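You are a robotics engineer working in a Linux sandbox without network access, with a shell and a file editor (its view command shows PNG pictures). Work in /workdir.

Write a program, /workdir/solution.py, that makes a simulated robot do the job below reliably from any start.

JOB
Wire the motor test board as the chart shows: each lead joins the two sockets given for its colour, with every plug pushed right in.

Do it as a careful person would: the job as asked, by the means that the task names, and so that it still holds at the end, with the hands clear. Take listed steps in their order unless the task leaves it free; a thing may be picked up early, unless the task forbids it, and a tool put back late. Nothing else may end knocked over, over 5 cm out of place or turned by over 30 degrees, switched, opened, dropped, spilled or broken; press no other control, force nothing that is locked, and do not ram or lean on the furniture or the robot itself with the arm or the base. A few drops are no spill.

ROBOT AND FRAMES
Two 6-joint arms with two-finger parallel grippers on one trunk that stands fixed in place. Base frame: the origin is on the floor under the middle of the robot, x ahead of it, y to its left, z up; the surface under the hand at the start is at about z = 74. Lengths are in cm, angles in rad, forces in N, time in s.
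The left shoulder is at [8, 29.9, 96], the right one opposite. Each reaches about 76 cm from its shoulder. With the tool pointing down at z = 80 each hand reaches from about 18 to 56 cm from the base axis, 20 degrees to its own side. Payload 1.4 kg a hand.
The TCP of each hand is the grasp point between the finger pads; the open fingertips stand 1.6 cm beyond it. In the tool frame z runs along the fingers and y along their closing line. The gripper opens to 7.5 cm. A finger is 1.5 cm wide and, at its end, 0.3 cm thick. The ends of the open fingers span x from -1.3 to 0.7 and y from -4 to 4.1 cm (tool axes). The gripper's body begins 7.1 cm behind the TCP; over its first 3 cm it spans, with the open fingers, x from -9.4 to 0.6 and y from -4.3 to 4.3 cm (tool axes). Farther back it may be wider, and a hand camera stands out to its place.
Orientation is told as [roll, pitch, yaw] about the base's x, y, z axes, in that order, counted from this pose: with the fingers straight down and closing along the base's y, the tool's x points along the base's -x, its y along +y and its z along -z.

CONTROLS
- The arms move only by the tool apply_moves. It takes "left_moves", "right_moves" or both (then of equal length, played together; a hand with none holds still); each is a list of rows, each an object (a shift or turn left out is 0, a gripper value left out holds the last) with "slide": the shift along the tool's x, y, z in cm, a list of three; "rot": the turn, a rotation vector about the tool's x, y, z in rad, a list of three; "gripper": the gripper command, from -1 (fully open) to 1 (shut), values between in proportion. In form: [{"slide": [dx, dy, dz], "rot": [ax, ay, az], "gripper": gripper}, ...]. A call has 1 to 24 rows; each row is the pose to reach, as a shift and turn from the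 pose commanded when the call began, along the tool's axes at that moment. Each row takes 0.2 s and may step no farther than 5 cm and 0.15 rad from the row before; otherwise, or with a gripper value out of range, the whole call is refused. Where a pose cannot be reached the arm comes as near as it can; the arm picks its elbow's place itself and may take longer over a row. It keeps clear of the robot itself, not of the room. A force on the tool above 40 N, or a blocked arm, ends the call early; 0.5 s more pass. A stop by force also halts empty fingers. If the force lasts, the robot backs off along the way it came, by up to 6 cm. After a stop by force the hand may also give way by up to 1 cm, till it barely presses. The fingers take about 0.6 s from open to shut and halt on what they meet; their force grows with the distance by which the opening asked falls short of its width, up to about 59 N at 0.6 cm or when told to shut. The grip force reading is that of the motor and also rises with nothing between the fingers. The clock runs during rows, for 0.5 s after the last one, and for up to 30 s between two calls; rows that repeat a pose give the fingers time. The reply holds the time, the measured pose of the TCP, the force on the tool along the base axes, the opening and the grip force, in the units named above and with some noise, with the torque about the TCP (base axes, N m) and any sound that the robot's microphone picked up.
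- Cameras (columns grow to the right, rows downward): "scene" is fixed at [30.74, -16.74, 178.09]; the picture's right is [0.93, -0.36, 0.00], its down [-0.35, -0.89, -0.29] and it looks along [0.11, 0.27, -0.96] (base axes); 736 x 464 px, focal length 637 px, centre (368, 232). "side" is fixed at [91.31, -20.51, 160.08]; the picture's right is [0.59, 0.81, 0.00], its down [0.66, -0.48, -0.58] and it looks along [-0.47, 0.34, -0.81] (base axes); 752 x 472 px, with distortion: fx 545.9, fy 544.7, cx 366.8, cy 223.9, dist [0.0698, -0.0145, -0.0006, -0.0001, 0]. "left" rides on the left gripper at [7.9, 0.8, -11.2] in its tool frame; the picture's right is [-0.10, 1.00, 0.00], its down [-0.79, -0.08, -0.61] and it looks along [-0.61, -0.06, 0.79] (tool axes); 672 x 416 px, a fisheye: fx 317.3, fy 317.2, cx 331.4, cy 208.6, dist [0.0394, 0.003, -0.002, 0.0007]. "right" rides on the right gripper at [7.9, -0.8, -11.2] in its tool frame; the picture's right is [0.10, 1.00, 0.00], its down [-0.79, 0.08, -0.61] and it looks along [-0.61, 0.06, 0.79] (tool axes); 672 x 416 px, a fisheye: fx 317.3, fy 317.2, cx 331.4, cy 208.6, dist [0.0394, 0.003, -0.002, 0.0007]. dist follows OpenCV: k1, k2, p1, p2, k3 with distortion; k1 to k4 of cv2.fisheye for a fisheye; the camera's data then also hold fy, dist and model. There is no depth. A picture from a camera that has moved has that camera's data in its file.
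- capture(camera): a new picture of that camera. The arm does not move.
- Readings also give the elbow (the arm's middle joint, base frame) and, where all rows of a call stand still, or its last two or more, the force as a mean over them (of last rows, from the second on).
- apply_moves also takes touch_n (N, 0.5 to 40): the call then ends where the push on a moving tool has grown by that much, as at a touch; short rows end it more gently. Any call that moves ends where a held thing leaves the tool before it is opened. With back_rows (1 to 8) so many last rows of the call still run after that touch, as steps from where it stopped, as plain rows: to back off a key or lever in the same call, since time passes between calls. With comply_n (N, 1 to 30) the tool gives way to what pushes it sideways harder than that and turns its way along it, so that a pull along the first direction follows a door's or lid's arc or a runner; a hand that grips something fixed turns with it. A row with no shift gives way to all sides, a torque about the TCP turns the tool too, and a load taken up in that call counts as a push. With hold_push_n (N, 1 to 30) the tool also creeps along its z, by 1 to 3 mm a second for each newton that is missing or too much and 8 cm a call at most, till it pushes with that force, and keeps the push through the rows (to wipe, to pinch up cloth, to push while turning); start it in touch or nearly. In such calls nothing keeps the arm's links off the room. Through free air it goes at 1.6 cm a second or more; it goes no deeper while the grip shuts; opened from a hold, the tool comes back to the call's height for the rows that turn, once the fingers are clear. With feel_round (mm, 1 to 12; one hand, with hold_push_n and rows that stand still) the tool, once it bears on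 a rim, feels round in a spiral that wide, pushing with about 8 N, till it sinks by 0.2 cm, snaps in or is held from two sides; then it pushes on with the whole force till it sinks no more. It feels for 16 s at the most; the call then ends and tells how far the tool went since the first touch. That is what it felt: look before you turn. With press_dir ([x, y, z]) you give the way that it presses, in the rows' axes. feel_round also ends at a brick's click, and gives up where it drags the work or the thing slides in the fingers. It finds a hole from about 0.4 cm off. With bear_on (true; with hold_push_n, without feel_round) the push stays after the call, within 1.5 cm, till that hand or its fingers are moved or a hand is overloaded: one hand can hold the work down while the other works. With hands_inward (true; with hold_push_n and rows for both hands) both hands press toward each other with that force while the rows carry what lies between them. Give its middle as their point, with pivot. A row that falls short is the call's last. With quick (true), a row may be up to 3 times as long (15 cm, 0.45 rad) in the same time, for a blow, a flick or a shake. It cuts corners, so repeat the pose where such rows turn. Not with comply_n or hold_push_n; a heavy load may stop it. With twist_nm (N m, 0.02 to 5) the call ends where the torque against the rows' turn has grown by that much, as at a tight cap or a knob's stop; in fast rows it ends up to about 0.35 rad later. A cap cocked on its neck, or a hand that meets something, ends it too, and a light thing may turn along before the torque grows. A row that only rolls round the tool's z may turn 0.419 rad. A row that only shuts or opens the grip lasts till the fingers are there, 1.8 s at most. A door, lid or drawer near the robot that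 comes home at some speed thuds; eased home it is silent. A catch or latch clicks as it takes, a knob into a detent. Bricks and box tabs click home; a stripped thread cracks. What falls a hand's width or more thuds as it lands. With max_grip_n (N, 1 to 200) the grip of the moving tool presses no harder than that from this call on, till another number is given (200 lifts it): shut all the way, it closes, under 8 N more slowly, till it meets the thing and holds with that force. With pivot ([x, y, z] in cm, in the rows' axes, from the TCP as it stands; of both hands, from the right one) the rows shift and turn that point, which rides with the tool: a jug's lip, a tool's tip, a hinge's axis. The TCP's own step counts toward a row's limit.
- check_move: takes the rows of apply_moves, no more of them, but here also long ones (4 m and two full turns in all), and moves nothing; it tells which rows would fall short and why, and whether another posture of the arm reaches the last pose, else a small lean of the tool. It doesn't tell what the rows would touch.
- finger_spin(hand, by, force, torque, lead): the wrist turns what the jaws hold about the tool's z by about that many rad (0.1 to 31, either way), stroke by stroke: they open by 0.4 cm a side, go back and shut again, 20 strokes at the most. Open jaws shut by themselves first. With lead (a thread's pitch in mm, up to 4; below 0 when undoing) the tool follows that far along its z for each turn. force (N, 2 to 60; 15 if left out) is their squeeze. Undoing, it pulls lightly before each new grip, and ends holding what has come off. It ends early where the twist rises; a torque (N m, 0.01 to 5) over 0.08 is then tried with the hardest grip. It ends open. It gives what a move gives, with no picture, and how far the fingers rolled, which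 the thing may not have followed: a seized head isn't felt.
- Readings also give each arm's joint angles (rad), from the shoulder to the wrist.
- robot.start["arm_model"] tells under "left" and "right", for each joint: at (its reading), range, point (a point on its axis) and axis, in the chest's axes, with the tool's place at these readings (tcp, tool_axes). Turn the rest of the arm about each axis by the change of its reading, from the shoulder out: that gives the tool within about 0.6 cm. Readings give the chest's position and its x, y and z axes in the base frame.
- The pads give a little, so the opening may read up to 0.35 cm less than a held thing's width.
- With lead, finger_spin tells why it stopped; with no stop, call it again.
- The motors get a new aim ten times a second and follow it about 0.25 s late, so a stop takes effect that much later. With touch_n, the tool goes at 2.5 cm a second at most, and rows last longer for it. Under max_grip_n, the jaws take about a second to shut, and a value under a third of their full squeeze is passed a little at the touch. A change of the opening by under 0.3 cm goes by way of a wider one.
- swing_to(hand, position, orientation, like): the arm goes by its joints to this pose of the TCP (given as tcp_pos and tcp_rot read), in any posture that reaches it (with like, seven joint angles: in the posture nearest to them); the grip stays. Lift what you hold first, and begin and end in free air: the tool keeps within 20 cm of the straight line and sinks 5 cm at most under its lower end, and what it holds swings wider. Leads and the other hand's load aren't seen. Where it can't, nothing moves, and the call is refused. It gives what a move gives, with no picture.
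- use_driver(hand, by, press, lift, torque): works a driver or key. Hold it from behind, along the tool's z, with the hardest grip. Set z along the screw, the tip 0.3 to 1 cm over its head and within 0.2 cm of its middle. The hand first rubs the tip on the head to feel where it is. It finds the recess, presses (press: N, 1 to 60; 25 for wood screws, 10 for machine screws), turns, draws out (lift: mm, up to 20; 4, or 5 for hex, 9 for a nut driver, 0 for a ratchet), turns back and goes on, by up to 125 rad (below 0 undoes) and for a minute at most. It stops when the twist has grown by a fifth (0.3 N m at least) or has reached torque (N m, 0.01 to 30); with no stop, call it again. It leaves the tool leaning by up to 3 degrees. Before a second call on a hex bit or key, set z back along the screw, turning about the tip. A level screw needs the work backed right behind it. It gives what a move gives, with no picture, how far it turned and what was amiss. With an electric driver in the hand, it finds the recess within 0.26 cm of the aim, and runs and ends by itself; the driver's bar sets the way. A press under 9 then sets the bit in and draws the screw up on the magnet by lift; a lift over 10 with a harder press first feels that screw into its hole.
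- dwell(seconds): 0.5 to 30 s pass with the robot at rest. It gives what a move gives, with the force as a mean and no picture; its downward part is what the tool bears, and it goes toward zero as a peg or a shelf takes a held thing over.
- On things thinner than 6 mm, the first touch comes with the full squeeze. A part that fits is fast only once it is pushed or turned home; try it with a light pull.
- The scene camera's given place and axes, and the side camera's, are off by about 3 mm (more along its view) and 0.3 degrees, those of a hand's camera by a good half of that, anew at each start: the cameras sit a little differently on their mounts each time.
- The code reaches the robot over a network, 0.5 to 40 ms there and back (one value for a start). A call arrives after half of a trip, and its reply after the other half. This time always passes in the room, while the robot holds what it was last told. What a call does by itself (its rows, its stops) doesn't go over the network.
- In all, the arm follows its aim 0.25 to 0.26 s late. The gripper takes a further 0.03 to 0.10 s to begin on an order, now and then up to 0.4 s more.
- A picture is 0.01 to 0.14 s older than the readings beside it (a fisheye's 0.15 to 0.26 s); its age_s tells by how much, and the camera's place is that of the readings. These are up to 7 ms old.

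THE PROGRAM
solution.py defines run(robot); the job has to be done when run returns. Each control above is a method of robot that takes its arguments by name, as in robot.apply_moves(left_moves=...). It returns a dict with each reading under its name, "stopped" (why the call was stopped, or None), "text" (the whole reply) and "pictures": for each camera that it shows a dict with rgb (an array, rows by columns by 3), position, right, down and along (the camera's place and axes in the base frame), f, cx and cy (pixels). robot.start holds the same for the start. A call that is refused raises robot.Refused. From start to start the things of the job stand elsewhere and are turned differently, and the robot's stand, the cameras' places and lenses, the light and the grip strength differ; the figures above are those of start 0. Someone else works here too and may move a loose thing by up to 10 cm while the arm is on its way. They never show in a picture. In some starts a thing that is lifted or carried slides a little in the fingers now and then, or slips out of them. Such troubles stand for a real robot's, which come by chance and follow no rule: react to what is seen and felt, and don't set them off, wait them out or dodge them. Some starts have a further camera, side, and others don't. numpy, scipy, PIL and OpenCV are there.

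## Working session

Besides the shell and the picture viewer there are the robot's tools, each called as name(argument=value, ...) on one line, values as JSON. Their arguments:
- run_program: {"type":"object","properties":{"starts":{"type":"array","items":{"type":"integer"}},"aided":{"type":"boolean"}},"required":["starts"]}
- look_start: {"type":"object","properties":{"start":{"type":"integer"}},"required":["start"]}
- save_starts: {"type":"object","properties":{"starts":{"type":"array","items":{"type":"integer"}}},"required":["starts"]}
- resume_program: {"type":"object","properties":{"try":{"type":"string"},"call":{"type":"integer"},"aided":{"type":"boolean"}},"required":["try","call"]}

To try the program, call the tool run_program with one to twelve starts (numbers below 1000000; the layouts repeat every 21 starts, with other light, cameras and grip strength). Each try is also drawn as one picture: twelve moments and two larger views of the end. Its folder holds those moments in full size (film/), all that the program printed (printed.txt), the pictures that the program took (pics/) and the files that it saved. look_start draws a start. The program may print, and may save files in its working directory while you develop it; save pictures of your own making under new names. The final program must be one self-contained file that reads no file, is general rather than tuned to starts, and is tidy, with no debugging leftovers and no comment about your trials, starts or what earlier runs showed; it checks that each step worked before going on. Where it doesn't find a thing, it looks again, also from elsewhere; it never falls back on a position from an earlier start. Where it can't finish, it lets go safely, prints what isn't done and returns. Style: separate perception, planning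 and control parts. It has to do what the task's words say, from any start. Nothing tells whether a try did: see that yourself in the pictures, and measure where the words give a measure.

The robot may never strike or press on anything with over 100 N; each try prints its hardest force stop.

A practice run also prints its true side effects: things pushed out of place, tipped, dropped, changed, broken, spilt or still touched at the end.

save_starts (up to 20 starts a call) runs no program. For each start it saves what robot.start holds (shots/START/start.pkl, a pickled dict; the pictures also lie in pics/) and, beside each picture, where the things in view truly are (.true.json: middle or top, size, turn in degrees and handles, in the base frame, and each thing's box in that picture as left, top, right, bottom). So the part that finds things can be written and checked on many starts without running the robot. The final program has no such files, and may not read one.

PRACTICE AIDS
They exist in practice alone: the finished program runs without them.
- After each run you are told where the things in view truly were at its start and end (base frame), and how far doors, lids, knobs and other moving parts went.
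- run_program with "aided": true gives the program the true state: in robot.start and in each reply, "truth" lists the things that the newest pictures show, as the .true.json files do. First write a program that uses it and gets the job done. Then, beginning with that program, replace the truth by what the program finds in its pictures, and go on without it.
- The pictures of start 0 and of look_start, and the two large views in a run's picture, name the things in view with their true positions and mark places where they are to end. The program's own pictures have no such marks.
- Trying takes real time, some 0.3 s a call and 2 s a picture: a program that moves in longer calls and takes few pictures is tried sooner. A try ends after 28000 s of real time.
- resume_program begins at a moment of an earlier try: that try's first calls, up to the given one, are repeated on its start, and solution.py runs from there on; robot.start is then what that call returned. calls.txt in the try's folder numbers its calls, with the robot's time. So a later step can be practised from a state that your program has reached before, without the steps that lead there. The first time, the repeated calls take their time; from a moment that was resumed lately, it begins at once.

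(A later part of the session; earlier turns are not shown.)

```bash
cd /workdir; ls; wc -l src/*; cat build.py; cat src/00* src/10_geometry.py src/20_view.py
```

```text
__pycache__
build.py
cloudless.py
dev.py
devbot.py
devutil.py
ed.py
lastpics.py
lib.py
lk.py
mont.py
old
parts
pics
pushes.py
runs
shots
solution.py
src
start0
stiff.py
tab.py
tmpl.png
v
  161 src/10_geometry.py
   80 src/20_view.py
  155 src/21_board.py
  199 src/22_plugs.py
   96 src/23_outline.py
  116 src/24_leads.py
  119 src/30_kinematics.py
  304 src/40_planning.py
  200 src/50_control.py
  235 src/60_skills.py
  101 src/70_job.py
   71 src/90_dev.py
 1837 total
import glob,sys,re
src=''.join(open(f).read() for f in sorted(glob.glob('/workdir/src/[0-8]*.py')))
if 'final' in sys.argv:
    src=''.join(l for l in src.splitlines(True) if '#DEV' not in l)
else:
    src+=''.join(open(f).read() for f in sorted(glob.glob('/workdir/src/9*.py')))
open('/workdir/lib.py','w').write(src)
if 'lib' not in sys.argv: open('/workdir/solution.py','w').write(src)
print(len(src.splitlines()),'lines')
"""Wire the motor test board as its chart shows.

Each plug is taken from the bench with the hand leaning along it, stood upright, measured in the
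fingers by both hand cameras, set over its socket by eye and pushed home under force control.
Lengths are in cm, angles in rad, forces in N.
"""
import copy
import itertools
from collections import Counter
from dataclasses import dataclass

import cv2
import numpy as np
from scipy import ndimage, sparse
from scipy.optimize import least_squares
from scipy.sparse import csgraph
from scipy.spatial.transform import Rotation

# ----------------------------------------------------------------------------------------------
# Geometry
# ----------------------------------------------------------------------------------------------

AHEAD, LEFT, UP = np.eye(3)
TOOL_DOWN = np.diag([-1.0, 1.0, -1.0])
HANDS = ("left", "right")
SIDE = {"left": 1.0, "right": -1.0}
OTHER = {"left": "right", "right": "left"}
DEG = np.pi / 180


def norm(v):
    return np.linalg.norm(v, axis=-1)


def unit(v):
    v = np.asarray(v, float)
    return v / (norm(v)[..., None] + 1e-12)


def cross(a, b):
    a, b = np.asarray(a), np.asarray(b)
    return a[..., [1, 2, 0]] * b[..., [2, 0, 1]] - a[..., [2, 0, 1]] * b[..., [1, 2, 0]]


def turn(v):
    """Rotation matrix of a rotation vector."""
    return cv2.Rodrigues(np.asarray(v, float))[0]


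def turn_of(R):
    """Rotation vector of a rotation matrix."""
    return Rotation.from_matrix(R).as_rotvec()


def heading(angle):
    return np.array([np.cos(angle), np.sin(angle), 0.0])


def orthonormal(M):
    u, _, vt = np.linalg.svd(np.asarray(M, float))
    return u @ vt


def tool_axes(z, x):
    """Axes with this z, and x as near as can be to the one given."""
    z = unit(z)
    x = unit(x - z * (x @ z))
    return np.array([x, cross(z, x), z]).T


class Pose:
    """A frame: its origin p and its axes, the columns of R."""

    def __init__(self, p, R):
        self.p, self.R = np.asarray(p, float), np.asarray(R, float)

    def __mul__(self, other):
        return Pose(self.p + self.R @ other.p, self.R @ other.R)

    def inv(self):
        return Pose(-self.R.T @ self.p, self.R.T)

    def out(self, points):
        """Points of this frame, told in the outer one."""
        return np.asarray(points, float) @ self.R.T + self.p

    def into(self, points):
        """Points of the outer frame, told in this one."""
        return (np.asarray(points, float) - self.p) @ self.R

    def shifted(self, d):
        return Pose(self.p + d, self.R)

    def moved(self, twist):
        """Shifted by twist[:3] and turned about its own origin by twist[3:] (outer axes)."""
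        return Pose(self.p + twist[:3], turn(twist[3:]) @ self.R)

    def twist_to(self, other):
        return np.r_[other.p - self.p, turn_of(other.R @ self.R.T)]


def box_distance(points, low, high):
    """Signed distance of points from a box."""
    d = np.maximum(np.asarray(low) - points, points - np.asarray(high))
    return norm(np.maximum(d, 0)) + np.minimum(d.max(axis=-1), 0)


# ----------------------------------------------------------------------------------------------
# The shapes of the things
# ----------------------------------------------------------------------------------------------

# Board frame: origin in the middle of the row of sockets, x to the back, y to the left, z up.
MODULES = ("FUSE", "BATTERY", "SWITCH", "MOTOR", "METER")
TERMINALS = (("IN", "OUT"), ("+", "-"), ("IN", "OUT"), ("+", "-"), ("+", "-"))
MODULE_PITCH, SOCKET_GAP, PANEL_HEIGHT = 9.6, 4.2, 4.0
BENCH_Z = 74.0
SOCKET_NAMES = [f"{m} {t}" for m, pair in zip(MODULES, TERMINALS) for t in pair]
SOCKETS = np.array([[0, (2 - k) * MODULE_PITCH + s * SOCKET_GAP / 2, 0]
                    for k in range(5) for s in (1, -1)])
BOARD_SOLIDS = (
    ((-4.3, -24.7, -9), (10.3, 24.7, -2.8)),  # base plate
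    ((-3.0, -23.5, -9), (9.0, 23.5, 0.0)),  # modules
    ((3.5, -23.0, -9), (9.0, 23.0, 2.5)),  # fuse, battery holder, lever, dial
    ((3.5, -13.5, -9), (9.0, -6.0, 4.5)),  # motor
    ((17.0, -40.0, -9), (50.0, 40.0, 40.0)),  # chart
)

BODY_LENGTH, BODY_WIDTH, PIN_LENGTH, SLEEVE_LENGTH = 3.0, 1.2, 1.6, 0.8
PIN_TIP = BODY_LENGTH / 2 + PIN_LENGTH  # from the middle of a plug's body
LYING_Z = BENCH_Z + BODY_WIDTH / 2
CABLE_LENGTH = 33.0

FULL_OPENING = 7.5
CAMERA_IN_TOOL = np.array([7.9, 0.0, -11.2])
CAMERA_DIP = 52.3 * DEG  # of its view, under the level, with the tool straight down
# Cuts through a finger: tool z, least x, greatest x, thickness.
FINGER_CUTS = np.array([[1.45, -0.5, 0.7, 0.3], [0.0, -1.8, 0.7, 0.6], [-2.0, -3.5, 0.7, 1.15],
                        [-3.7, -5.0, 0.7, 1.8], [-4.9, -7.0, 0.7, 2.25], [-5.6, -9.3, 0.7, 2.55],
                        [-7.0, -9.4, 0.7, 2.55]])
HAND_BODY = np.array(list(itertools.product((-9.4, -4.4, 0.7), (-4.5, 0, 4.5), (-7.1, -10.0))))
HAND_MOTOR = np.array([(-4.4 + 3.3 * np.cos(a), 3.3 * np.sin(a), z)
                       for a in np.arange(6) * np.pi / 3 for z in (-10, -17)])
HAND_CAMERA = np.vstack([CAMERA_IN_TOOL + 2.0 * np.vstack([np.eye(3), -np.eye(3)]), (1.0, 0, -12.0)])


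def finger_points(opening, side):
    """Corners of the cuts through one finger, in the tool frame."""
    return np.array([[x, side * (opening / 2 + y), z] for z, x0, x1, thick in FINGER_CUTS
                     for x in (x0, x1) for y in (0, thick)])


def hand_pieces(opening):
    """The corners of convex pieces that make up a hand, in the tool frame."""
    fingers = [finger_points(opening, side) for side in (1, -1)]
    return [finger[i:i + 8] for finger in fingers for i in range(0, len(finger) - 4, 4)] \
        + [HAND_BODY, HAND_MOTOR, HAND_CAMERA]


def hand_points(opening):
    return np.vstack([finger_points(opening, 1), finger_points(opening, -1), HAND_BODY, HAND_MOTOR,
                      HAND_CAMERA])


# ----------------------------------------------------------------------------------------------
# Perception: cameras
# ----------------------------------------------------------------------------------------------

class View:
    """A picture with its camera's pose and lens."""

    _ray_tables = {}

    def __init__(self, picture):
        axes = np.array([picture["right"], picture["down"], picture["along"]]).T
        self.pose = Pose(picture["position"], orthonormal(axes))
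        self.focal = np.array([picture["f"], picture.get("fy", picture["f"])])
        self.centre = np.array([picture["cx"], picture["cy"]])
        self.fisheye = picture.get("model") == "fisheye"
        self.dist = np.array(picture.get("dist", np.zeros(5)), float)
        self.rgb = np.ascontiguousarray(picture["rgb"])
        self.hidden = np.zeros(self.rgb.shape[:2], bool)  # where the robot is in the way

    def at(self, pose):
        view = copy.copy(self)
        view.pose = pose
        return view

    def project(self, points):
        x, y, z = np.moveaxis(self.pose.into(points), -1, 0)
        k = self.dist
        if self.fisheye:
            r = np.hypot(x, y) + 1e-9
            t = np.minimum(np.arctan2(r, z), 1.7)
            s = t * t
            gain = t * (1 + s * (k[0] + s * (k[1] + s * (k[2] + s * k[3])))) / r
            return np.stack([x * gain, y * gain], -1) * self.focal + self.centre
        z = np.maximum(z, 1e-3)
        x, y = x / z, y / z
        s = np.minimum(x * x + y * y, 1.5)
        gain = 1 + s * (k[0] + s * (k[1] + s * k[4]))
        return np.stack([x * gain + 2 * k[2] * x * y + k[3] * (s + 2 * x * x),
                         y * gain + 2 * k[3] * x * y + k[2] * (s + 2 * y * y)],
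                        -1) * self.focal + self.centre

    def rays(self, pixels):
        m = np.asarray(pixels, float).reshape(-1, 1, 2)
        K = np.array([[self.focal[0], 0, self.centre[0]], [0, self.focal[1], self.centre[1]],
                      [0, 0, 1]])
        flat = (cv2.fisheye.undistortPoints if self.fisheye else cv2.undistortPoints)(m, K, self.dist)
        return unit(np.c_[flat[:, 0], np.ones(len(m))]) @ self.pose.R.T

    def fine_rays(self):
        """The rays through a grid twice as fine as the pixels, in the camera's axes."""
        key = (*self.focal, *self.centre)
        if key not in self._ray_tables:
            height, width = self.rgb.shape[:2]
            grid = np.dstack(np.meshgrid(np.arange(2 * width), np.arange(2 * height))) / 2 - 0.25
            rays = self.rays(grid) @ self.pose.R
            self._ray_tables[key] = rays.reshape(2 * height, 2 * width, 3).astype(np.float32)
        return self._ray_tables[key]

    def hide(self, corners, margin=3):
        """Mark the convex body with these corners as being in the way."""
        corners = np.asarray(corners)
        pairs = corners[:, None] + (corners - corners[:, None]) * np.array([0, 0.25, 0.5])[:, None, None, None]
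        ahead = pairs.reshape(-1, 3)[self.pose.into(pairs.reshape(-1, 3))[:, 2] > 0.3]
        if len(ahead):
            hull = cv2.convexHull(np.clip(self.project(ahead), -3000, 3000).astype(np.int32))
            cover = self.hidden.astype(np.uint8)
            cv2.fillConvexPoly(cover, hull, 1)
            cv2.polylines(cover, [hull], True, 1, 2 * margin)
            self.hidden = cover > 0

    def on_level(self, pixels, z):
        rays = self.rays(pixels)
        return self.pose.p + rays * ((z - self.pose.p[2]) / rays[:, 2:])

    def sample(self, points, image=None):
        """The picture (or an image of its size) at a two-dimensional array of points."""
        uv = self.project(points).astype(np.float32)
        return cv2.remap(self.rgb if image is None else image, uv, None, cv2.INTER_LINEAR)cat: 'src/00*': No such file or directory
```

```bash
cd /workdir; cat src/21_board.py src/22_plugs.py
```

```text
# ----------------------------------------------------------------------------------------------
# Perception: the board
# ----------------------------------------------------------------------------------------------

PAINTS = ((210, 205, 172), (50, 49, 47), (163, 163, 161), (80, 110, 140), (225, 148, 40))
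LETTER_WIDTHS = {"E": 0.667, "F": 0.611, "I": 0.278, "M": 0.833, "O": 0.778, "S": 0.667,
                 "T": 0.611, "W": 0.944, "Y": 0.667, "+": 0.55, "-": 0.5}
SKETCH_STEP, SKETCH_CORNER = 0.05, np.array([4.5, 25.0])  # cm a pixel; the back left corner


def draw_word(canvas, word, x, y, size, room, ink):
    """Bold capitals, centred on a point of the board; size and room in cm."""
    widths = np.array([LETTER_WIDTHS.get(letter, 0.722) for letter in word])
    size = min(size, room / widths.sum())
    left = y + size * widths.sum() / 2
    for letter, width in zip(word, widths * size):
        glyph = np.zeros((220, 220), np.uint8)
        cv2.putText(glyph, letter, (30, 170), cv2.FONT_HERSHEY_SIMPLEX, 5, 255, 24)
        u, v, w, h = cv2.boundingRect(glyph)
        margin = size * (0.06 if letter in "BEFHINMRU" else 0.025)
        low, high = {"+": (-0.23, 0.27), "-": (0.04, 0.26)}.get(letter, (-0.36, 0.36))
        v0, u0 = np.round((SKETCH_CORNER - (x + high * size, left - margin)) / SKETCH_STEP).astype(int)
        v1, u1 = np.round((SKETCH_CORNER - (x + low * size, left - width + margin)) / SKETCH_STEP).astype(int)
        cover = cv2.resize(glyph[v:v + h, u:u + w], (u1 - u0, v1 - v0), interpolation=cv2.INTER_AREA)
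        canvas[v0:v1, u0:u1] += (cover[..., None] / 255) * (ink - canvas[v0:v1, u0:u1])
        left -= width


def sketch_board():
    """The modules' tops from above: red, green, blue and where that much is known."""
    x, y = np.meshgrid(SKETCH_CORNER[0] - SKETCH_STEP * (np.arange(170) + 0.5),
                       SKETCH_CORNER[1] - SKETCH_STEP * (np.arange(1000) + 0.5), indexing="ij")
    canvas, known = np.full(x.shape + (3,), 55.0), np.zeros(x.shape)
    for k, (name, marks, paint) in enumerate(zip(MODULES, TERMINALS, PAINTS)):
        middle = SOCKETS[2 * k:2 * k + 2, 1].mean()
        top = (np.abs(y - middle) < 4.2) & (x > -3.0)
        canvas[top], known[top & (x < 3.8)] = paint, 255
        ink = np.full(3, 25.0 if paint[0] > 200 else 240.0)
        draw_word(canvas, name, 2.82, middle, 1.8, 7.1, ink)
        for socket, mark, ring in zip(SOCKETS[2 * k:], marks, ((180, 55, 50), (40, 40, 38))):
            draw_word(canvas, mark, -1.82, socket[1], 1.8 if mark.isalpha() else 2.3, 2.9, ink)
            radius = np.hypot(x, y - socket[1])
            for limit, colour in ((0.76, (225, 220, 210)), (0.65, ring), (0.2, (20, 18, 18))):
                canvas[radius < limit] = colour
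    return cv2.GaussianBlur(np.dstack([canvas, known]).astype(np.float32), (0, 0), 1.0)


class BoardEye:
    """Matches a sketch of the board to pictures."""

    # Patches of the sketch: x, y and their half sizes.
    WHOLE = [(0.4, y, 3.4, 4.2) for y in SOCKETS[:, 1].reshape(5, 2).mean(1)]
    FINE = ([(0, y, 1.05, 1.2) for y in SOCKETS[:, 1]] + [(-1.85, y, 0.9, 1.7) for y in SOCKETS[:, 1]]
            + [(2.8, y + d, 0.95, 1.35) for _, y, _, _ in WHOLE for d in (2.4, 0, -2.4)])

    def __init__(self):
        self.sketch = sketch_board()

    def _draw(self, view, board):
        """The sketch as this camera would see it."""
        camera = board.inv() * view.pose
        rays = view.fine_rays() @ camera.R.T.astype(np.float32)
        reach = np.float32(camera.p[2]) / np.maximum(-rays[..., 2:], 1e-4)
        spots = (np.float32(SKETCH_CORNER - camera.p[:2]) - rays[..., :2] * reach) / SKETCH_STEP - 0.5
        drawn = cv2.remap(self.sketch, np.clip(spots[..., ::-1], -9, 9999), None, cv2.INTER_LINEAR)
        drawn = cv2.resize(drawn, view.rgb.shape[1::-1], interpolation=cv2.INTER_AREA)
        known = ((drawn[..., 3] > 250) & ~view.hidden).astype(np.float32)
        return cv2.GaussianBlur(np.ascontiguousarray(drawn[..., :3]), (0, 0), 0.7), known

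    def _match(self, view, board, patches, radius, least):
        """Board points of the patches that are found within a radius (pixels), and their pixels."""
        drawn, known = self._draw(view, board)
        photo = cv2.copyMakeBorder(view.rgb.astype(np.float32), *[radius] * 4, cv2.BORDER_REPLICATE)
        points, pixels = [], []
        for x, y, dx, dy in patches:
            outline = view.project(board.out([(x + a * dx, y + b * dy, 0) for a, b in
                                              ((1, 1), (1, -1), (-1, -1), (-1, 1))]))
            u0, v0 = np.maximum(np.floor(outline.min(0)), 0).astype(int)
            u1, v1 = np.minimum(np.ceil(outline.max(0)) + 1, view.rgb.shape[1::-1]).astype(int)
            if min(u1 - u0, v1 - v0) < 4:
                continue
            mask = np.zeros((v1 - v0, u1 - u0), np.float32)
            cv2.fillConvexPoly(mask, np.round(outline - (u0, v0)).astype(np.int32), 1.0)
            mask *= known[v0:v1, u0:u1]
            if mask.sum() < max(40, 0.5 * cv2.contourArea(outline.astype(np.float32))):
                continue
            scores = np.nan_to_num(cv2.matchTemplate(
                photo[v0:v1 + 2 * radius, u0:u1 + 2 * radius], drawn[v0:v1, u0:u1],
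                cv2.TM_CCOEFF_NORMED, mask=mask), nan=0, posinf=0, neginf=0)
            shift = peak_of(scores, least)
            if shift is not None:
                points.append((x, y, 0))
                pixels.append(view.project(board.out(points[-1])) + shift - radius)
        return np.reshape(points, (-1, 3)), np.reshape(pixels, (-1, 2))

    def locate(self, view):
        """The board's pose from a picture of all of it, and how many patches bear it out."""
        x, y = np.meshgrid(np.arange(75, 25, -0.25), np.arange(55, -55, -0.25), indexing="ij")
        small = cv2.resize(self.sketch[15:150, :, :3], None, fx=0.2, fy=0.2, interpolation=cv2.INTER_AREA)
        best, board = -1, None
        for yaw in np.arange(-24, 25, 2) * DEG:
            frame = Pose((BENCH_Z + PANEL_HEIGHT) * UP, turn(yaw * UP))
            flat = view.sample(frame.out(np.dstack([x, y, 0 * x]))).astype(np.float32)
            _, score, _, (u, v) = cv2.minMaxLoc(cv2.matchTemplate(flat, small, cv2.TM_CCOEFF_NORMED))
            if score > best:
                corner = np.r_[SKETCH_CORNER - (15 * SKETCH_STEP + 0.125, 0.125), 0]
                best, board = score, frame * Pose(np.array([x[v, u], y[v, u], 0]) - corner, np.eye(3))
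        for radius in (5, 3):
            points, pixels = self._match(view, board, self.FINE, radius, 0.5)
            if len(points) < 8:
                return board, 0
            fit = least_squares(lambda d: (view.project(board.moved(np.r_[d[:2], 0, 0, 0, d[2]]).out(points))
                                           - pixels).ravel(), np.zeros(3), loss="cauchy")
            board = board.moved(np.r_[fit.x[:2], 0, 0, 0, fit.x[2]])
        return board, int((norm(fit.fun.reshape(-1, 2)) < 1.2).sum())

    def agree(self, views):
        """The board's pose from several views: the mean of those that are near the best."""
        found = [self.locate(view) for view in views]
        best = max(found, key=lambda item: item[1])[0]
        twists = np.array([best.twist_to(board) for board, _ in found])
        weights = np.array([support + 0.1 for _, support in found]) * (norm(twists[:, :3]) < 3)
        return best.moved(weights @ twists / weights.sum())

    def fix(self, view, board, doubt):
        """The view with its camera where the board shows it to be, or None. The doubt scales how
        far that may be from where it is thought to be."""
        spread = np.array([0.4] * 3 + [0.015] * 3) * doubt
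        twist, seen = np.zeros(6), view
        stages = ((self.WHOLE, int(14 * doubt), 0.4, 3.0), (self.FINE, 7, 0.55, 0.8), (self.FINE, 3, 0.55, 0.35))
        for patches, radius, least, noise in stages:
            points, pixels = self._match(seen, board, patches, radius, least)
            if not len(points):
                continue

            def errors(d):
                e = (view.at(view.pose.moved(d)).project(board.out(points)) - pixels) / noise
                size = norm(e)[:, None] + 1e-9
                return np.r_[(e * np.sqrt(4 * np.log1p(size ** 2 / 4)) / size).ravel(), d / spread]
            fit = least_squares(errors, twist, x_scale=spread)
            twist, seen = fit.x, view.at(view.pose.moved(fit.x))
        good = norm(seen.project(board.out(points)) - pixels) < 1.0
        seen.dev = (points, pixels, good)  #DEV
        return seen if good.sum() >= 7 and np.ptp(points[good, 0]) > 1 else None


def peak_of(scores, least):
    """Column and row of the best score, to a part of a pixel; None if it is poor or at the rim."""
    _, best, _, (u, v) = cv2.minMaxLoc(scores)
    if best < least or not (0 < u < scores.shape[1] - 1 and 0 < v < scores.shape[0] - 1):
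        return None
    return np.array([at + 0.5 * (a - c) / (a - 2 * b + c - 1e-9)
                     for at, (a, b, c) in ((u, scores[v, u - 1:u + 2]), (v, scores[v - 1:v + 2, u]))])


# ----------------------------------------------------------------------------------------------
# Perception: plugs
# ----------------------------------------------------------------------------------------------

# For each coloured lead: hue, its tolerance (degrees) and the saturation at which it begins.
HUES = {"red": (4, 15, 0.2), "yellow": (54, 13, 0.3), "green": (130, 45, 0.13), "blue": (224, 17, 0.15)}
COLOURS = (*HUES, "black")


def ramp(x, low, high):
    return np.clip((x - low) / (high - low), 0, 1)


@dataclass
class Plug:
    """A plug: the middle of its body, the way its pin points, and how well the pictures match."""
    colour: str
    centre: np.ndarray
    axis: np.ndarray
    score: float = 0.0

    @property
    def tip(self):
        return self.centre + PIN_TIP * self.axis

    @property
    def tail(self):
        return self.centre - (BODY_LENGTH / 2 + SLEEVE_LENGTH) * self.axis

    def seen_from(self, frame):
        return Plug(self.colour, frame.into(self.centre), self.axis @ frame.R, self.score)

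    def carried_by(self, frame):
        return Plug(self.colour, frame.out(self.centre), frame.R @ self.axis, self.score)


class Evidence:
    """For each pixel of a view, how much it looks like each lead and like a bright pin (0 to 1)."""

    def __init__(self, view, distance):
        self.view, self.maps, self._votes = view, {}, {}
        scale = view.focal[0] / distance  # pixels a cm
        rgb = view.rgb.astype(np.float32)
        hue, saturation, value = cv2.split(cv2.cvtColor(rgb, cv2.COLOR_RGB2HSV))
        chroma, coloured = saturation * value, 0
        near = np.ones((2 * int(0.35 * scale) + 1,) * 2)
        for colour, (middle, width, least) in HUES.items():
            like = np.exp(-(((hue - middle + 180) % 360 - 180) / width) ** 4) \
                * ramp(chroma / (value + 12), least, least + 0.15)
            strength = like * chroma
            self.maps[colour] = ramp(strength / (cv2.dilate(strength, near) + 6), 0.15, 0.7)
            coloured = np.maximum(coloured, like)
        plain = 1 - cv2.dilate(coloured, np.ones((3, 3)))
        ratio = self._against_ground(rgb, plain * ~view.hidden, scale)
        lighter, cooler = ratio.mean(axis=2), cv2.GaussianBlur(ratio[..., 2] - ratio[..., 0], (0, 0), 0.7)
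        self.maps["black"] = np.maximum(ramp(-lighter, 0.08, 0.45), ramp(cooler, 0.04, 0.12)) * plain
        self.maps["pin"] = ramp(lighter, 0.05, 0.45) * plain

    @staticmethod
    def _against_ground(rgb, usable, scale):
        """The logarithm of each pixel over the ground round it."""
        size, level = rgb.shape[1::-1], np.log(rgb + 8)
        weight = usable
        for layer, tolerance in ((level.mean(axis=2) - 4.2, 0.15), (level[..., 2] - level[..., 0], 0.08)):
            coded = np.clip(128 + 80 * layer[::4, ::4], 0, 255).astype(np.uint8)
            usual = (cv2.resize(cv2.medianBlur(coded, 2 * int(scale) + 1), size) - 127.5) / 80
            weight = weight * np.exp(-((layer - usual) / tolerance) ** 2)
        weight = (weight + 1e-3).astype(np.float32)[..., None]
        small = cv2.resize(np.dstack([level * weight, weight]), None, fx=0.25, fy=0.25, interpolation=cv2.INTER_AREA)
        ground = cv2.resize(cv2.GaussianBlur(small, (0, 0), 0.4 * scale), size)
        return level - ground[..., :3] / ground[..., 3:]

    def votes(self, colour):
        """Three layers: for (0.5) or against (-0.5) the lead, the same for a pin, and in view."""
        if colour not in self._votes:
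            layers = np.dstack([self.maps[colour] - 0.5, self.maps["pin"] - 0.5, np.ones_like(self.maps["pin"])])
            self._votes[colour] = (layers * ~self.view.hidden[..., None]).astype(np.float32)
        return self._votes[colour]


def edge_weights(outline, blur, where):
    """Weights just inside (adding up to 1) and just outside (to -1) of a signed distance's zero."""
    w = -outline * np.exp(-0.5 * (outline / blur) ** 2) * where
    return np.where(w > 0, w / w[w > 0].sum(), -w / w[w < 0].sum()).astype(np.float32)


def plug_parts(along, across):
    """Weights over a plug's picture for its two sides, front, shoulders, tail and pin."""
    end, off = BODY_LENGTH / 2, np.abs(across)
    flank, within = off - BODY_WIDTH / 2 - 0.05, np.abs(along) < end - 0.1
    return np.array([
        edge_weights(flank, 0.3, within & (across > 0.15)),
        edge_weights(flank, 0.3, within & (across < -0.15)),
        edge_weights(along - end, 0.4, off < 0.6),
        edge_weights(-along - end, 0.35, (off > 0.4) & (off < 0.65)),
        edge_weights(off - np.interp(along, (-2.6, -1.5), (0.26, 0.45)), 0.3, (along < -1.7) & (along > -3.5)),
        edge_weights(off - 0.24, 0.25, (along > end + 0.3) & (along < PIN_TIP))])


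class PlugEye:
    """Finds plugs and fits their poses to several views at once."""

    ALONG, ACROSS = np.arange(-3.4, 3.3, 0.2), np.arange(-1.4, 1.41, 0.175)
    SHARES = np.array([0.22, 0.22, 0.22, 0.08, 0.13, 0.13])  # of the parts, in a plug's score
    STEP = 0.2  # cm a pixel, of the plan in which plugs are sought

    def __init__(self):
        self.parts = plug_parts(*np.meshgrid(self.ALONG, self.ACROSS, indexing="ij")).reshape(6, -1).T
        u, v = np.meshgrid(*[np.arange(-19, 20) * self.STEP] * 2, indexing="ij")
        self.yaws = np.arange(32) * np.pi / 16
        self.filters = [plug_parts(u * np.cos(a) + v * np.sin(a), v * np.cos(a) - u * np.sin(a))
                        * self.SHARES[:, None, None].astype(np.float32) for a in self.yaws]

    def scores(self, evidence, colour, centres, axes):
        """For each pose and part, how well one view bears it out (1 at best) and how much of it is
        in view."""
        view = evidence.view
        sight = unit(centres - view.pose.p)
        side = cross(axes, sight)
        slant = np.minimum(np.abs((axes * sight).sum(1)) / (norm(side) + 1e-6), 1.5)
        along = self.ALONG + 0.5 * slant[:, None] * np.interp(
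            self.ALONG, (-2.6, -1.5, 1.5, 3.1), (0, -1, 1, 0))
        spine = view.project(centres[:, None] + along[..., None] * axes[:, None])
        rib = (view.project(centres + 0.5 * unit(side)) - view.project(centres - 0.5 * unit(side)))
        uv = (spine[:, :, None] + self.ACROSS[:, None] * rib[:, None, None]).reshape(len(centres), -1, 2)
        votes = cv2.remap(evidence.votes(colour), uv.astype(np.float32), None, cv2.INTER_LINEAR)
        return (np.c_[votes[..., 0] @ self.parts[:, :5], votes[..., 1] @ self.parts[:, 5]],
                votes[..., 2] @ np.abs(self.parts) / 2)

    def _joint(self, evidences, colour, centres, axes):
        """Sharper views count for more."""
        total, seen = 0, 0
        for evidence in evidences:
            weight = min(evidence.view.focal[0] / norm(centres[0] - evidence.view.pose.p), 16) ** 2
            score, part = self.scores(evidence, colour, centres, axes)
            total, seen = total + weight * score, seen + weight * part
        return total, seen

    def fit(self, evidences, colour, poses_of, spread, cost=None, rounds=9, tries=90):
        """The best plug among those that poses_of makes of small numbers, of about this spread."""
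        random = np.random.default_rng(0)
        middle, scatter = np.zeros(len(spread)), np.diag(np.square(spread, dtype=float))
        scale = max(self._joint(evidences, colour, *poses_of(middle[None]))[1][0] @ self.SHARES, 30.0)
        for _ in range(rounds):
            trials = random.multivariate_normal(middle, scatter, tries)
            centres, axes = poses_of(trials)
            value = self._joint(evidences, colour, centres, axes)[0] @ self.SHARES / scale
            value = value - (cost(centres, axes) if cost else 0)
            best = trials[np.argsort(-value)[:tries // 6]]
            middle, scatter = best.mean(0), 0.3 * scatter + 0.9 * np.cov(best.T)
        centres, axes = poses_of(middle[None])
        total, seen = self._joint(evidences, colour, centres, axes)
        parts = total[0] / np.maximum(seen[0], 30.0)
        plug = Plug(colour, centres[0], axes[0], float(parts @ self.SHARES + parts[[0, 1, 2, 4]].min()) / 2)
        plug.parts = parts  #DEV
        return plug

    def refine(self, evidences, plug, reach=0.25, rise=0.25):
        """A loose plug's pose near a guess; where the views leave it open, it lies level and low."""
        side = unit(cross(UP, plug.axis))

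        def poses_of(x):
            return plug.centre + x[:, :3], unit(plug.axis + x[:, 3:4] * side + x[:, 4:] * cross(plug.axis, side))

        def cost(centres, axes):
            lift = centres[:, 2] - LYING_Z
            sunk = np.maximum(np.abs(axes[:, 2]) * BODY_LENGTH / 2 - lift, 0)
            return 0.04 * np.minimum(np.abs(lift), 1) + 0.15 * np.abs(axes[:, 2]) + 0.5 * sunk
        return self.fit(evidences, plug.colour, poses_of, [reach, reach, rise, 0.12, 0.4 * rise], cost)

    def plan(self, evidences, colour, points):
        """The views' mean votes at a grid of points."""
        total = sum(evidence.view.sample(points, evidence.votes(colour))
                    * (evidence.view.focal[0] / norm(points - evidence.view.pose.p)[..., None]) ** 2
                    for evidence in evidences)
        return (total[..., :2] / np.maximum(total[..., 2:], 10)).astype(np.float32)

    def search(self, evidences, colour, frame, low, high, count):
        """The likeliest plugs in a rectangle of a level frame, at its height."""
        x, y = np.meshgrid(np.arange(low[0], high[0], self.STEP), np.arange(low[1], high[1], self.STEP),
                           indexing="ij")
        points = frame.out(np.dstack([x, y, 0 * x]))
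        plan = self.plan(evidences, colour, points)
        responses = np.array([cv2.filter2D(plan[..., 0], -1, f[:5].sum(0)) + cv2.filter2D(plan[..., 1], -1, f[5])
                              for f in self.filters])
        best, found = responses.max(axis=0), []
        for _ in range(count):
            i, j = np.unravel_index(best.argmax(), best.shape)
            if best[i, j] < 0.17:
                break
            axis = frame.R @ heading(self.yaws[responses[:, i, j].argmax()])
            found.append(max((self.refine(evidences, Plug(colour, points[i, j], way)) for way in (axis, -axis)),
                             key=lambda plug: plug.score))
            best[norm(points - points[i, j]) < 2.2] = 0
        found.sort(key=lambda plug: -plug.score)
        return [plug for i, plug in enumerate(found)
                if plug.score > 0.25 and all(norm(plug.centre - other.centre) > 2.0 for other in found[:i])]
```

```bash
cd /workdir; cat src/23_outline.py src/24_leads.py
```

```text
# ----------------------------------------------------------------------------------------------
# Perception: a plug's outline, for one that is held or stands in a socket
# ----------------------------------------------------------------------------------------------

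def outline(sight):
    """Stretches of a plug's outline, as seen along this line of its own frame (x along the pin, y and
    z through the flats): their ends, and their outward normals."""
    rounding, stretches = 0.12, []
    core = np.array([BODY_LENGTH, BODY_WIDTH, BODY_WIDTH]) / 2 - rounding
    for edge, half, pieces in zip(np.eye(3), core, (3, 2, 2)):
        for normal in np.outer((1, -1), unit(cross(edge, sight))):
            middle = np.sign(normal) * core * (1 - edge) + rounding * normal
            marks = middle + np.outer(np.linspace(-half, half, pieces + 1), edge)
            stretches += [(a, b, normal) for a, b in zip(marks, marks[1:])]
    side, slant = unit(cross(AHEAD, sight)), sight[0] / norm(sight[1:])
    root, collar = BODY_LENGTH / 2 + 0.1 + 0.6 * max(slant, 0), BODY_LENGTH / 2 + 0.1 - 0.6 * min(slant, 0)
    for normal in (side, -side):
        marks = np.outer(np.linspace(root, PIN_TIP - 0.15, 3), AHEAD) + 0.2 * normal
        stretches += [(a, b, normal) for a, b in zip(marks, marks[1:])]
        stretches.append((0.31 * normal - collar * AHEAD,
                          0.24 * normal - (BODY_LENGTH / 2 + SLEEVE_LENGTH) * AHEAD, normal))
    forward = unit(AHEAD - sight * sight[0])
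    tip = (PIN_TIP - 0.2) * AHEAD + 0.18 * forward
    return np.array(stretches + [(tip - 0.12 * side, tip + 0.12 * side, forward)])


class OutlineView:
    """Tells how well a view shows edges along the outline of a plug near a given frame."""

    SAMPLES = 5

    def __init__(self, view, frame):
        self.view = view
        a, b, normals = outline(unit(-frame.into(view.pose.p))).transpose(1, 0, 2)
        self.points = a[:, None] + (b - a)[:, None] * ((np.arange(self.SAMPLES) + 0.5) / self.SAMPLES)[:, None]
        first, last, beside = (view.project(frame.out(p)) for p in (a, b, a + 0.1 * normals))
        across = unit((last - first) @ [[0, 1], [-1, 0]])
        self.normals = (across * np.sign(((beside - first) * across).sum(1))[:, None]).astype(np.float32)
        self.weights = norm(last - first)
        self.level = np.log(view.rgb.astype(np.float32) + 20)
        self.visible = cv2.blur((~view.hidden).astype(np.float32), (3, 3))
        self._slopes = {}

    def slopes(self, blur):
        if blur not in self._slopes:
            smooth = cv2.GaussianBlur(self.level, (0, 0), blur)
            self._slopes[blur] = [cv2.Sobel(smooth, -1, *way) * (self.visible * np.hypot(blur, 0.8) / 3.2)[..., None]
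                                  for way in ((1, 0), (0, 1))]
        return self._slopes[blur]

    def strengths(self, origins, axes, blur):
        """For each pose and stretch, how clear an edge there is (0 to 1)."""
        points = origins[:, None] + self.points.reshape(-1, 3) @ axes.transpose(0, 2, 1)
        uv = self.view.project(points).astype(np.float32)
        dx, dy = (cv2.remap(slope, uv, None, cv2.INTER_LINEAR).reshape(len(uv), -1, self.SAMPLES, 3).mean(2)
                  for slope in self.slopes(blur))
        nx, ny = self.normals.T[..., None]
        step = np.maximum(norm(dx * nx + dy * ny) - 0.5 * norm(dx * ny - dy * nx), 0)
        return step / (step + 0.5)

    def extent(self, frame):
        """How much of the outline is in view, in pixels; no less than half of it."""
        in_view = self.view.sample(frame.out(self.points), self.visible).mean(1)
        return max(in_view @ self.weights, self.weights.sum() / 2)


def fit_outline(views, guess, tool, spread):
    """The pose of a plug whose flats lie along a tool's y. The guess is told in the tool's frame; the
    spread is how far off it may be, along the plug, across the fingers' gap and along it (cm), and in
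    pitch and yaw."""
    frame = tool * Pose(guess.centre, np.roll(tool_axes(guess.axis, LEFT), 1, axis=1))
    eyes, spread = [OutlineView(view, frame) for view in views], np.array(spread)
    scale = [eye.extent(frame) for eye in eyes]

    def poses_of(x):
        R = Rotation.from_rotvec(np.c_[0 * x[:, 0], x[:, 3:]]).as_matrix()
        return frame.out(x[:, :3] + 1.2 * (AHEAD - R[..., 0])), frame.R @ R

    def matches(x, blur):
        return np.array([eye.strengths(*poses_of(x), blur) @ eye.weights / s for eye, s in zip(eyes, scale)])
    random = np.random.default_rng(0)
    best = np.zeros((1, 5))
    for step, blur, count in ((1, 2.0, 3000), (0.4, 2.0, 900), (0.25, 1.3, 900), (0.15, 1.3, 600), (0.1, 0.7, 600),
                              (0.06, 0.7, 400), (0.03, 0.7, 400), (0.015, 0.7, 400)):
        trials = np.vstack([best, best[random.integers(len(best), size=count)]
                            + random.normal(size=(count, 5)) * spread * step])
        value = matches(trials, blur).mean(0) - 0.015 * np.log1p((trials / spread) ** 2).sum(1)
        best = trials[np.argsort(-value)[:count // 25]]
    (origin,), (axes,) = poses_of(best[:1])
    scores = [(eye.strengths(origin[None], axes[None], 0.7) @ eye.weights)[0] / eye.extent(Pose(origin, axes))
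              for eye in eyes]
    plug = Plug(guess.colour, origin, axes[:, 0], float(min(scores)))
    plug.parts, plug.dev = np.array(scores), (eyes, Pose(origin, axes))  #DEV
    return plug


# ----------------------------------------------------------------------------------------------
# Perception: leads
# ----------------------------------------------------------------------------------------------

@dataclass
class Lead:
    """A lead on the bench: its plugs (the left one first), points along it from one to the other,
    and how clearly its colour shows at each of them. One plug may be all that was found of it."""
    plugs: list
    line: np.ndarray
    showing: np.ndarray

    def balls(self):
        """Centres and radii of balls that fill it."""
        along = np.r_[np.linspace(-1.0, 1.0, 5), -1.9, 1.9, 2.4, 2.9]
        ends = [np.c_[plug.centre + np.outer(along, plug.axis), np.where(np.abs(along) < 1.5, 0.62, 0.25)]
                for plug in self.plugs]
        return np.vstack(ends + [np.c_[self.line[:, :2], np.tile((BENCH_Z + 0.2, 0.2), (len(self.line), 1))]])

    def lies_under(self, other):
        return bool(self.passes_under(other))

    def pull_to_free(self, end, others):
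        """How far one plug has to be drawn for the other to have come out from under these leads."""
        places = [i for other in others if other is not self for i in self.passes_under(other)]
        return max((norm(self.line[i] - self.plugs[-1 - end].centre) for i in places), default=0.0)

    def passes_under(self, other):
        """The points at which the two cross and this is the one whose colour breaks off."""
        gaps, places = norm(self.line[:, None] - other.line), []
        runs, count = ndimage.label(gaps.min(1) < 0.6)
        for run in ndimage.find_objects(runs, count):
            ends = self.line[[max(run[0].start - 1, 0), min(run[0].stop, len(self.line) - 1)]]
            nearest = np.clip(norm(ends[:, None] - other.line).argmin(1), 2, len(other.line) - 3)
            sides = cross(other.line[nearest + 2] - other.line[nearest - 2], ends - other.line[nearest])[:, 2]
            if sides.prod() < 0 and self.showing[run].min() < other.showing[gaps[run].min(0) < 0.6].min():
                places.append(run[0].start)
        return places


class LeadEye:
    """Finds leads on the bench: two plugs of a colour with the right length of cable between them."""

    LOW, HIGH = (-36, -46), (-3, 36)  # of the stretch of bench that is searched, in the board frame

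    def __init__(self, board):
        self.plug_eye = PlugEye()
        self.frame = Pose(np.r_[board.p[:2], LYING_Z + 0.1], board.R)
        x, y = np.meshgrid(*map(np.arange, self.LOW, self.HIGH, [PlugEye.STEP] * 2), indexing="ij")
        self.grid = self.frame.out(np.dstack([x, y, 0 * x - 0.35]))
        cells = np.arange(x.size).reshape(x.shape)
        links = [(cells[:-1], cells[1:]), (cells[:, :-1], cells[:, 1:]), (cells[:-1, :-1], cells[1:, 1:]),
                 (cells[:-1, 1:], cells[1:, :-1])]
        self.links = np.hstack([(a.ravel(), b.ravel()) for a, b in links])

    def _cell(self, point):
        return int(norm((self.grid - point)[..., :2]).argmin())

    def find(self, evidences, colour):
        """The lead of this colour, or None."""
        plugs = self.plug_eye.search(evidences, colour, self.frame, self.LOW, self.HIGH, 7 if colour == "black" else 4)
        note_plugs("found", plugs)  #DEV
        shows = self.plug_eye.plan(evidences, colour, self.grid)[..., 0] + 0.5
        points, toll = self.grid.reshape(-1, 3), 1 + 8 * (1 - shows.ravel()) ** 2
        a, b = self.links
        graph = sparse.csr_matrix(((toll[a] + toll[b]) * norm(points[a] - points[b]), (a, b)), (len(toll),) * 2)
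        tails, best, lead = [self._cell(plug.tail) for plug in plugs], 1.3, None
        for i, first in enumerate(plugs[:-1]):
            before = csgraph.dijkstra(graph, False, tails[i], return_predecessors=True)[1]
            for j, second in enumerate(plugs[i + 1:], i + 1):
                path = [tails[j]]
                while before[path[-1]] >= 0:
                    path.append(before[path[-1]])
                cable = ndimage.uniform_filter1d(points[path], 5, axis=0, mode="nearest")
                length = norm(np.diff(cable, axis=0)).sum()
                score = (first.score + second.score + shows.ravel()[path].mean()
                         - 0.15 * max(abs(length - CABLE_LENGTH) - 1.5, 0))
                if score > best:
                    best, lead = score, self._lead([second, first], cable, shows)
                    lead.dev = (score, length)  #DEV
        if not lead and plugs and plugs[0].score > 0.55:
            return self._lead(plugs[:1], np.zeros((0, 3)), shows)
        return lead

    def _lead(self, plugs, cable, shows):
        ends = [plug.centre + np.outer(np.arange(1.2, -2.3, -0.2), plug.axis) for plug in plugs]
        line = np.vstack([ends[0], cable] + [end[::-1] for end in ends[1:]]) * (1, 1, 0) + BENCH_Z * UP
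        showing = ndimage.map_coordinates(shows, ((self.frame.into(line)[:, :2] - self.LOW) / PlugEye.STEP).T, order=1)
        if plugs[0].colour == "black":  # it never shows well next to a colour; that colour has to tell
            showing[:] = 0.5
        return Lead(sorted(plugs, key=lambda plug: -self.frame.into(plug.centre)[1]), line, showing)

    def find_again(self, view, plug):
        """A lying plug in a view from close by: about where it was, else some way off; or None."""
        evidence = Evidence(view, norm(plug.centre - view.pose.p))
        found = self._close_fit(evidence, plug)
        if not found:
            frame = Pose(np.r_[plug.centre[:2], LYING_Z], np.eye(3))
            fits = [self._close_fit(evidence, guess)
                    for guess in self.plug_eye.search([evidence], plug.colour, frame, (-12, -12), (12, 12), 5)]
            found = max((fit for fit in fits if fit and fit.score > 0.42), key=lambda fit: fit.score, default=None)
        return found

    def _close_fit(self, evidence, guess):
        if guess.colour == "black":  # its shadow is as dark as itself, but has no sharp edge
            view, tool = evidence.view.at(evidence.view.pose), Pose(guess.centre, tool_axes(-UP, guess.axis))
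            coloured = ndimage.binary_opening(np.max([evidence.maps[colour] for colour in HUES], axis=0) > 0.5)
            view.hidden = view.hidden | ndimage.binary_dilation(coloured, iterations=4)
            plug = fit_outline([view], guess.seen_from(tool), tool, (0.5, 0.5, 0.08, 0.04, 0.08))
            plug.score *= not view.sample(plug.centre[None, None], coloured.astype(np.uint8)).any()
        else:
            plug = self.plug_eye.refine([evidence], guess, 0.5, 0.08)
        note_plugs("close", [plug])  #DEV
        return plug if plug.score > 0.36 and norm(plug.centre - guess.centre) < 2.2 else None
```

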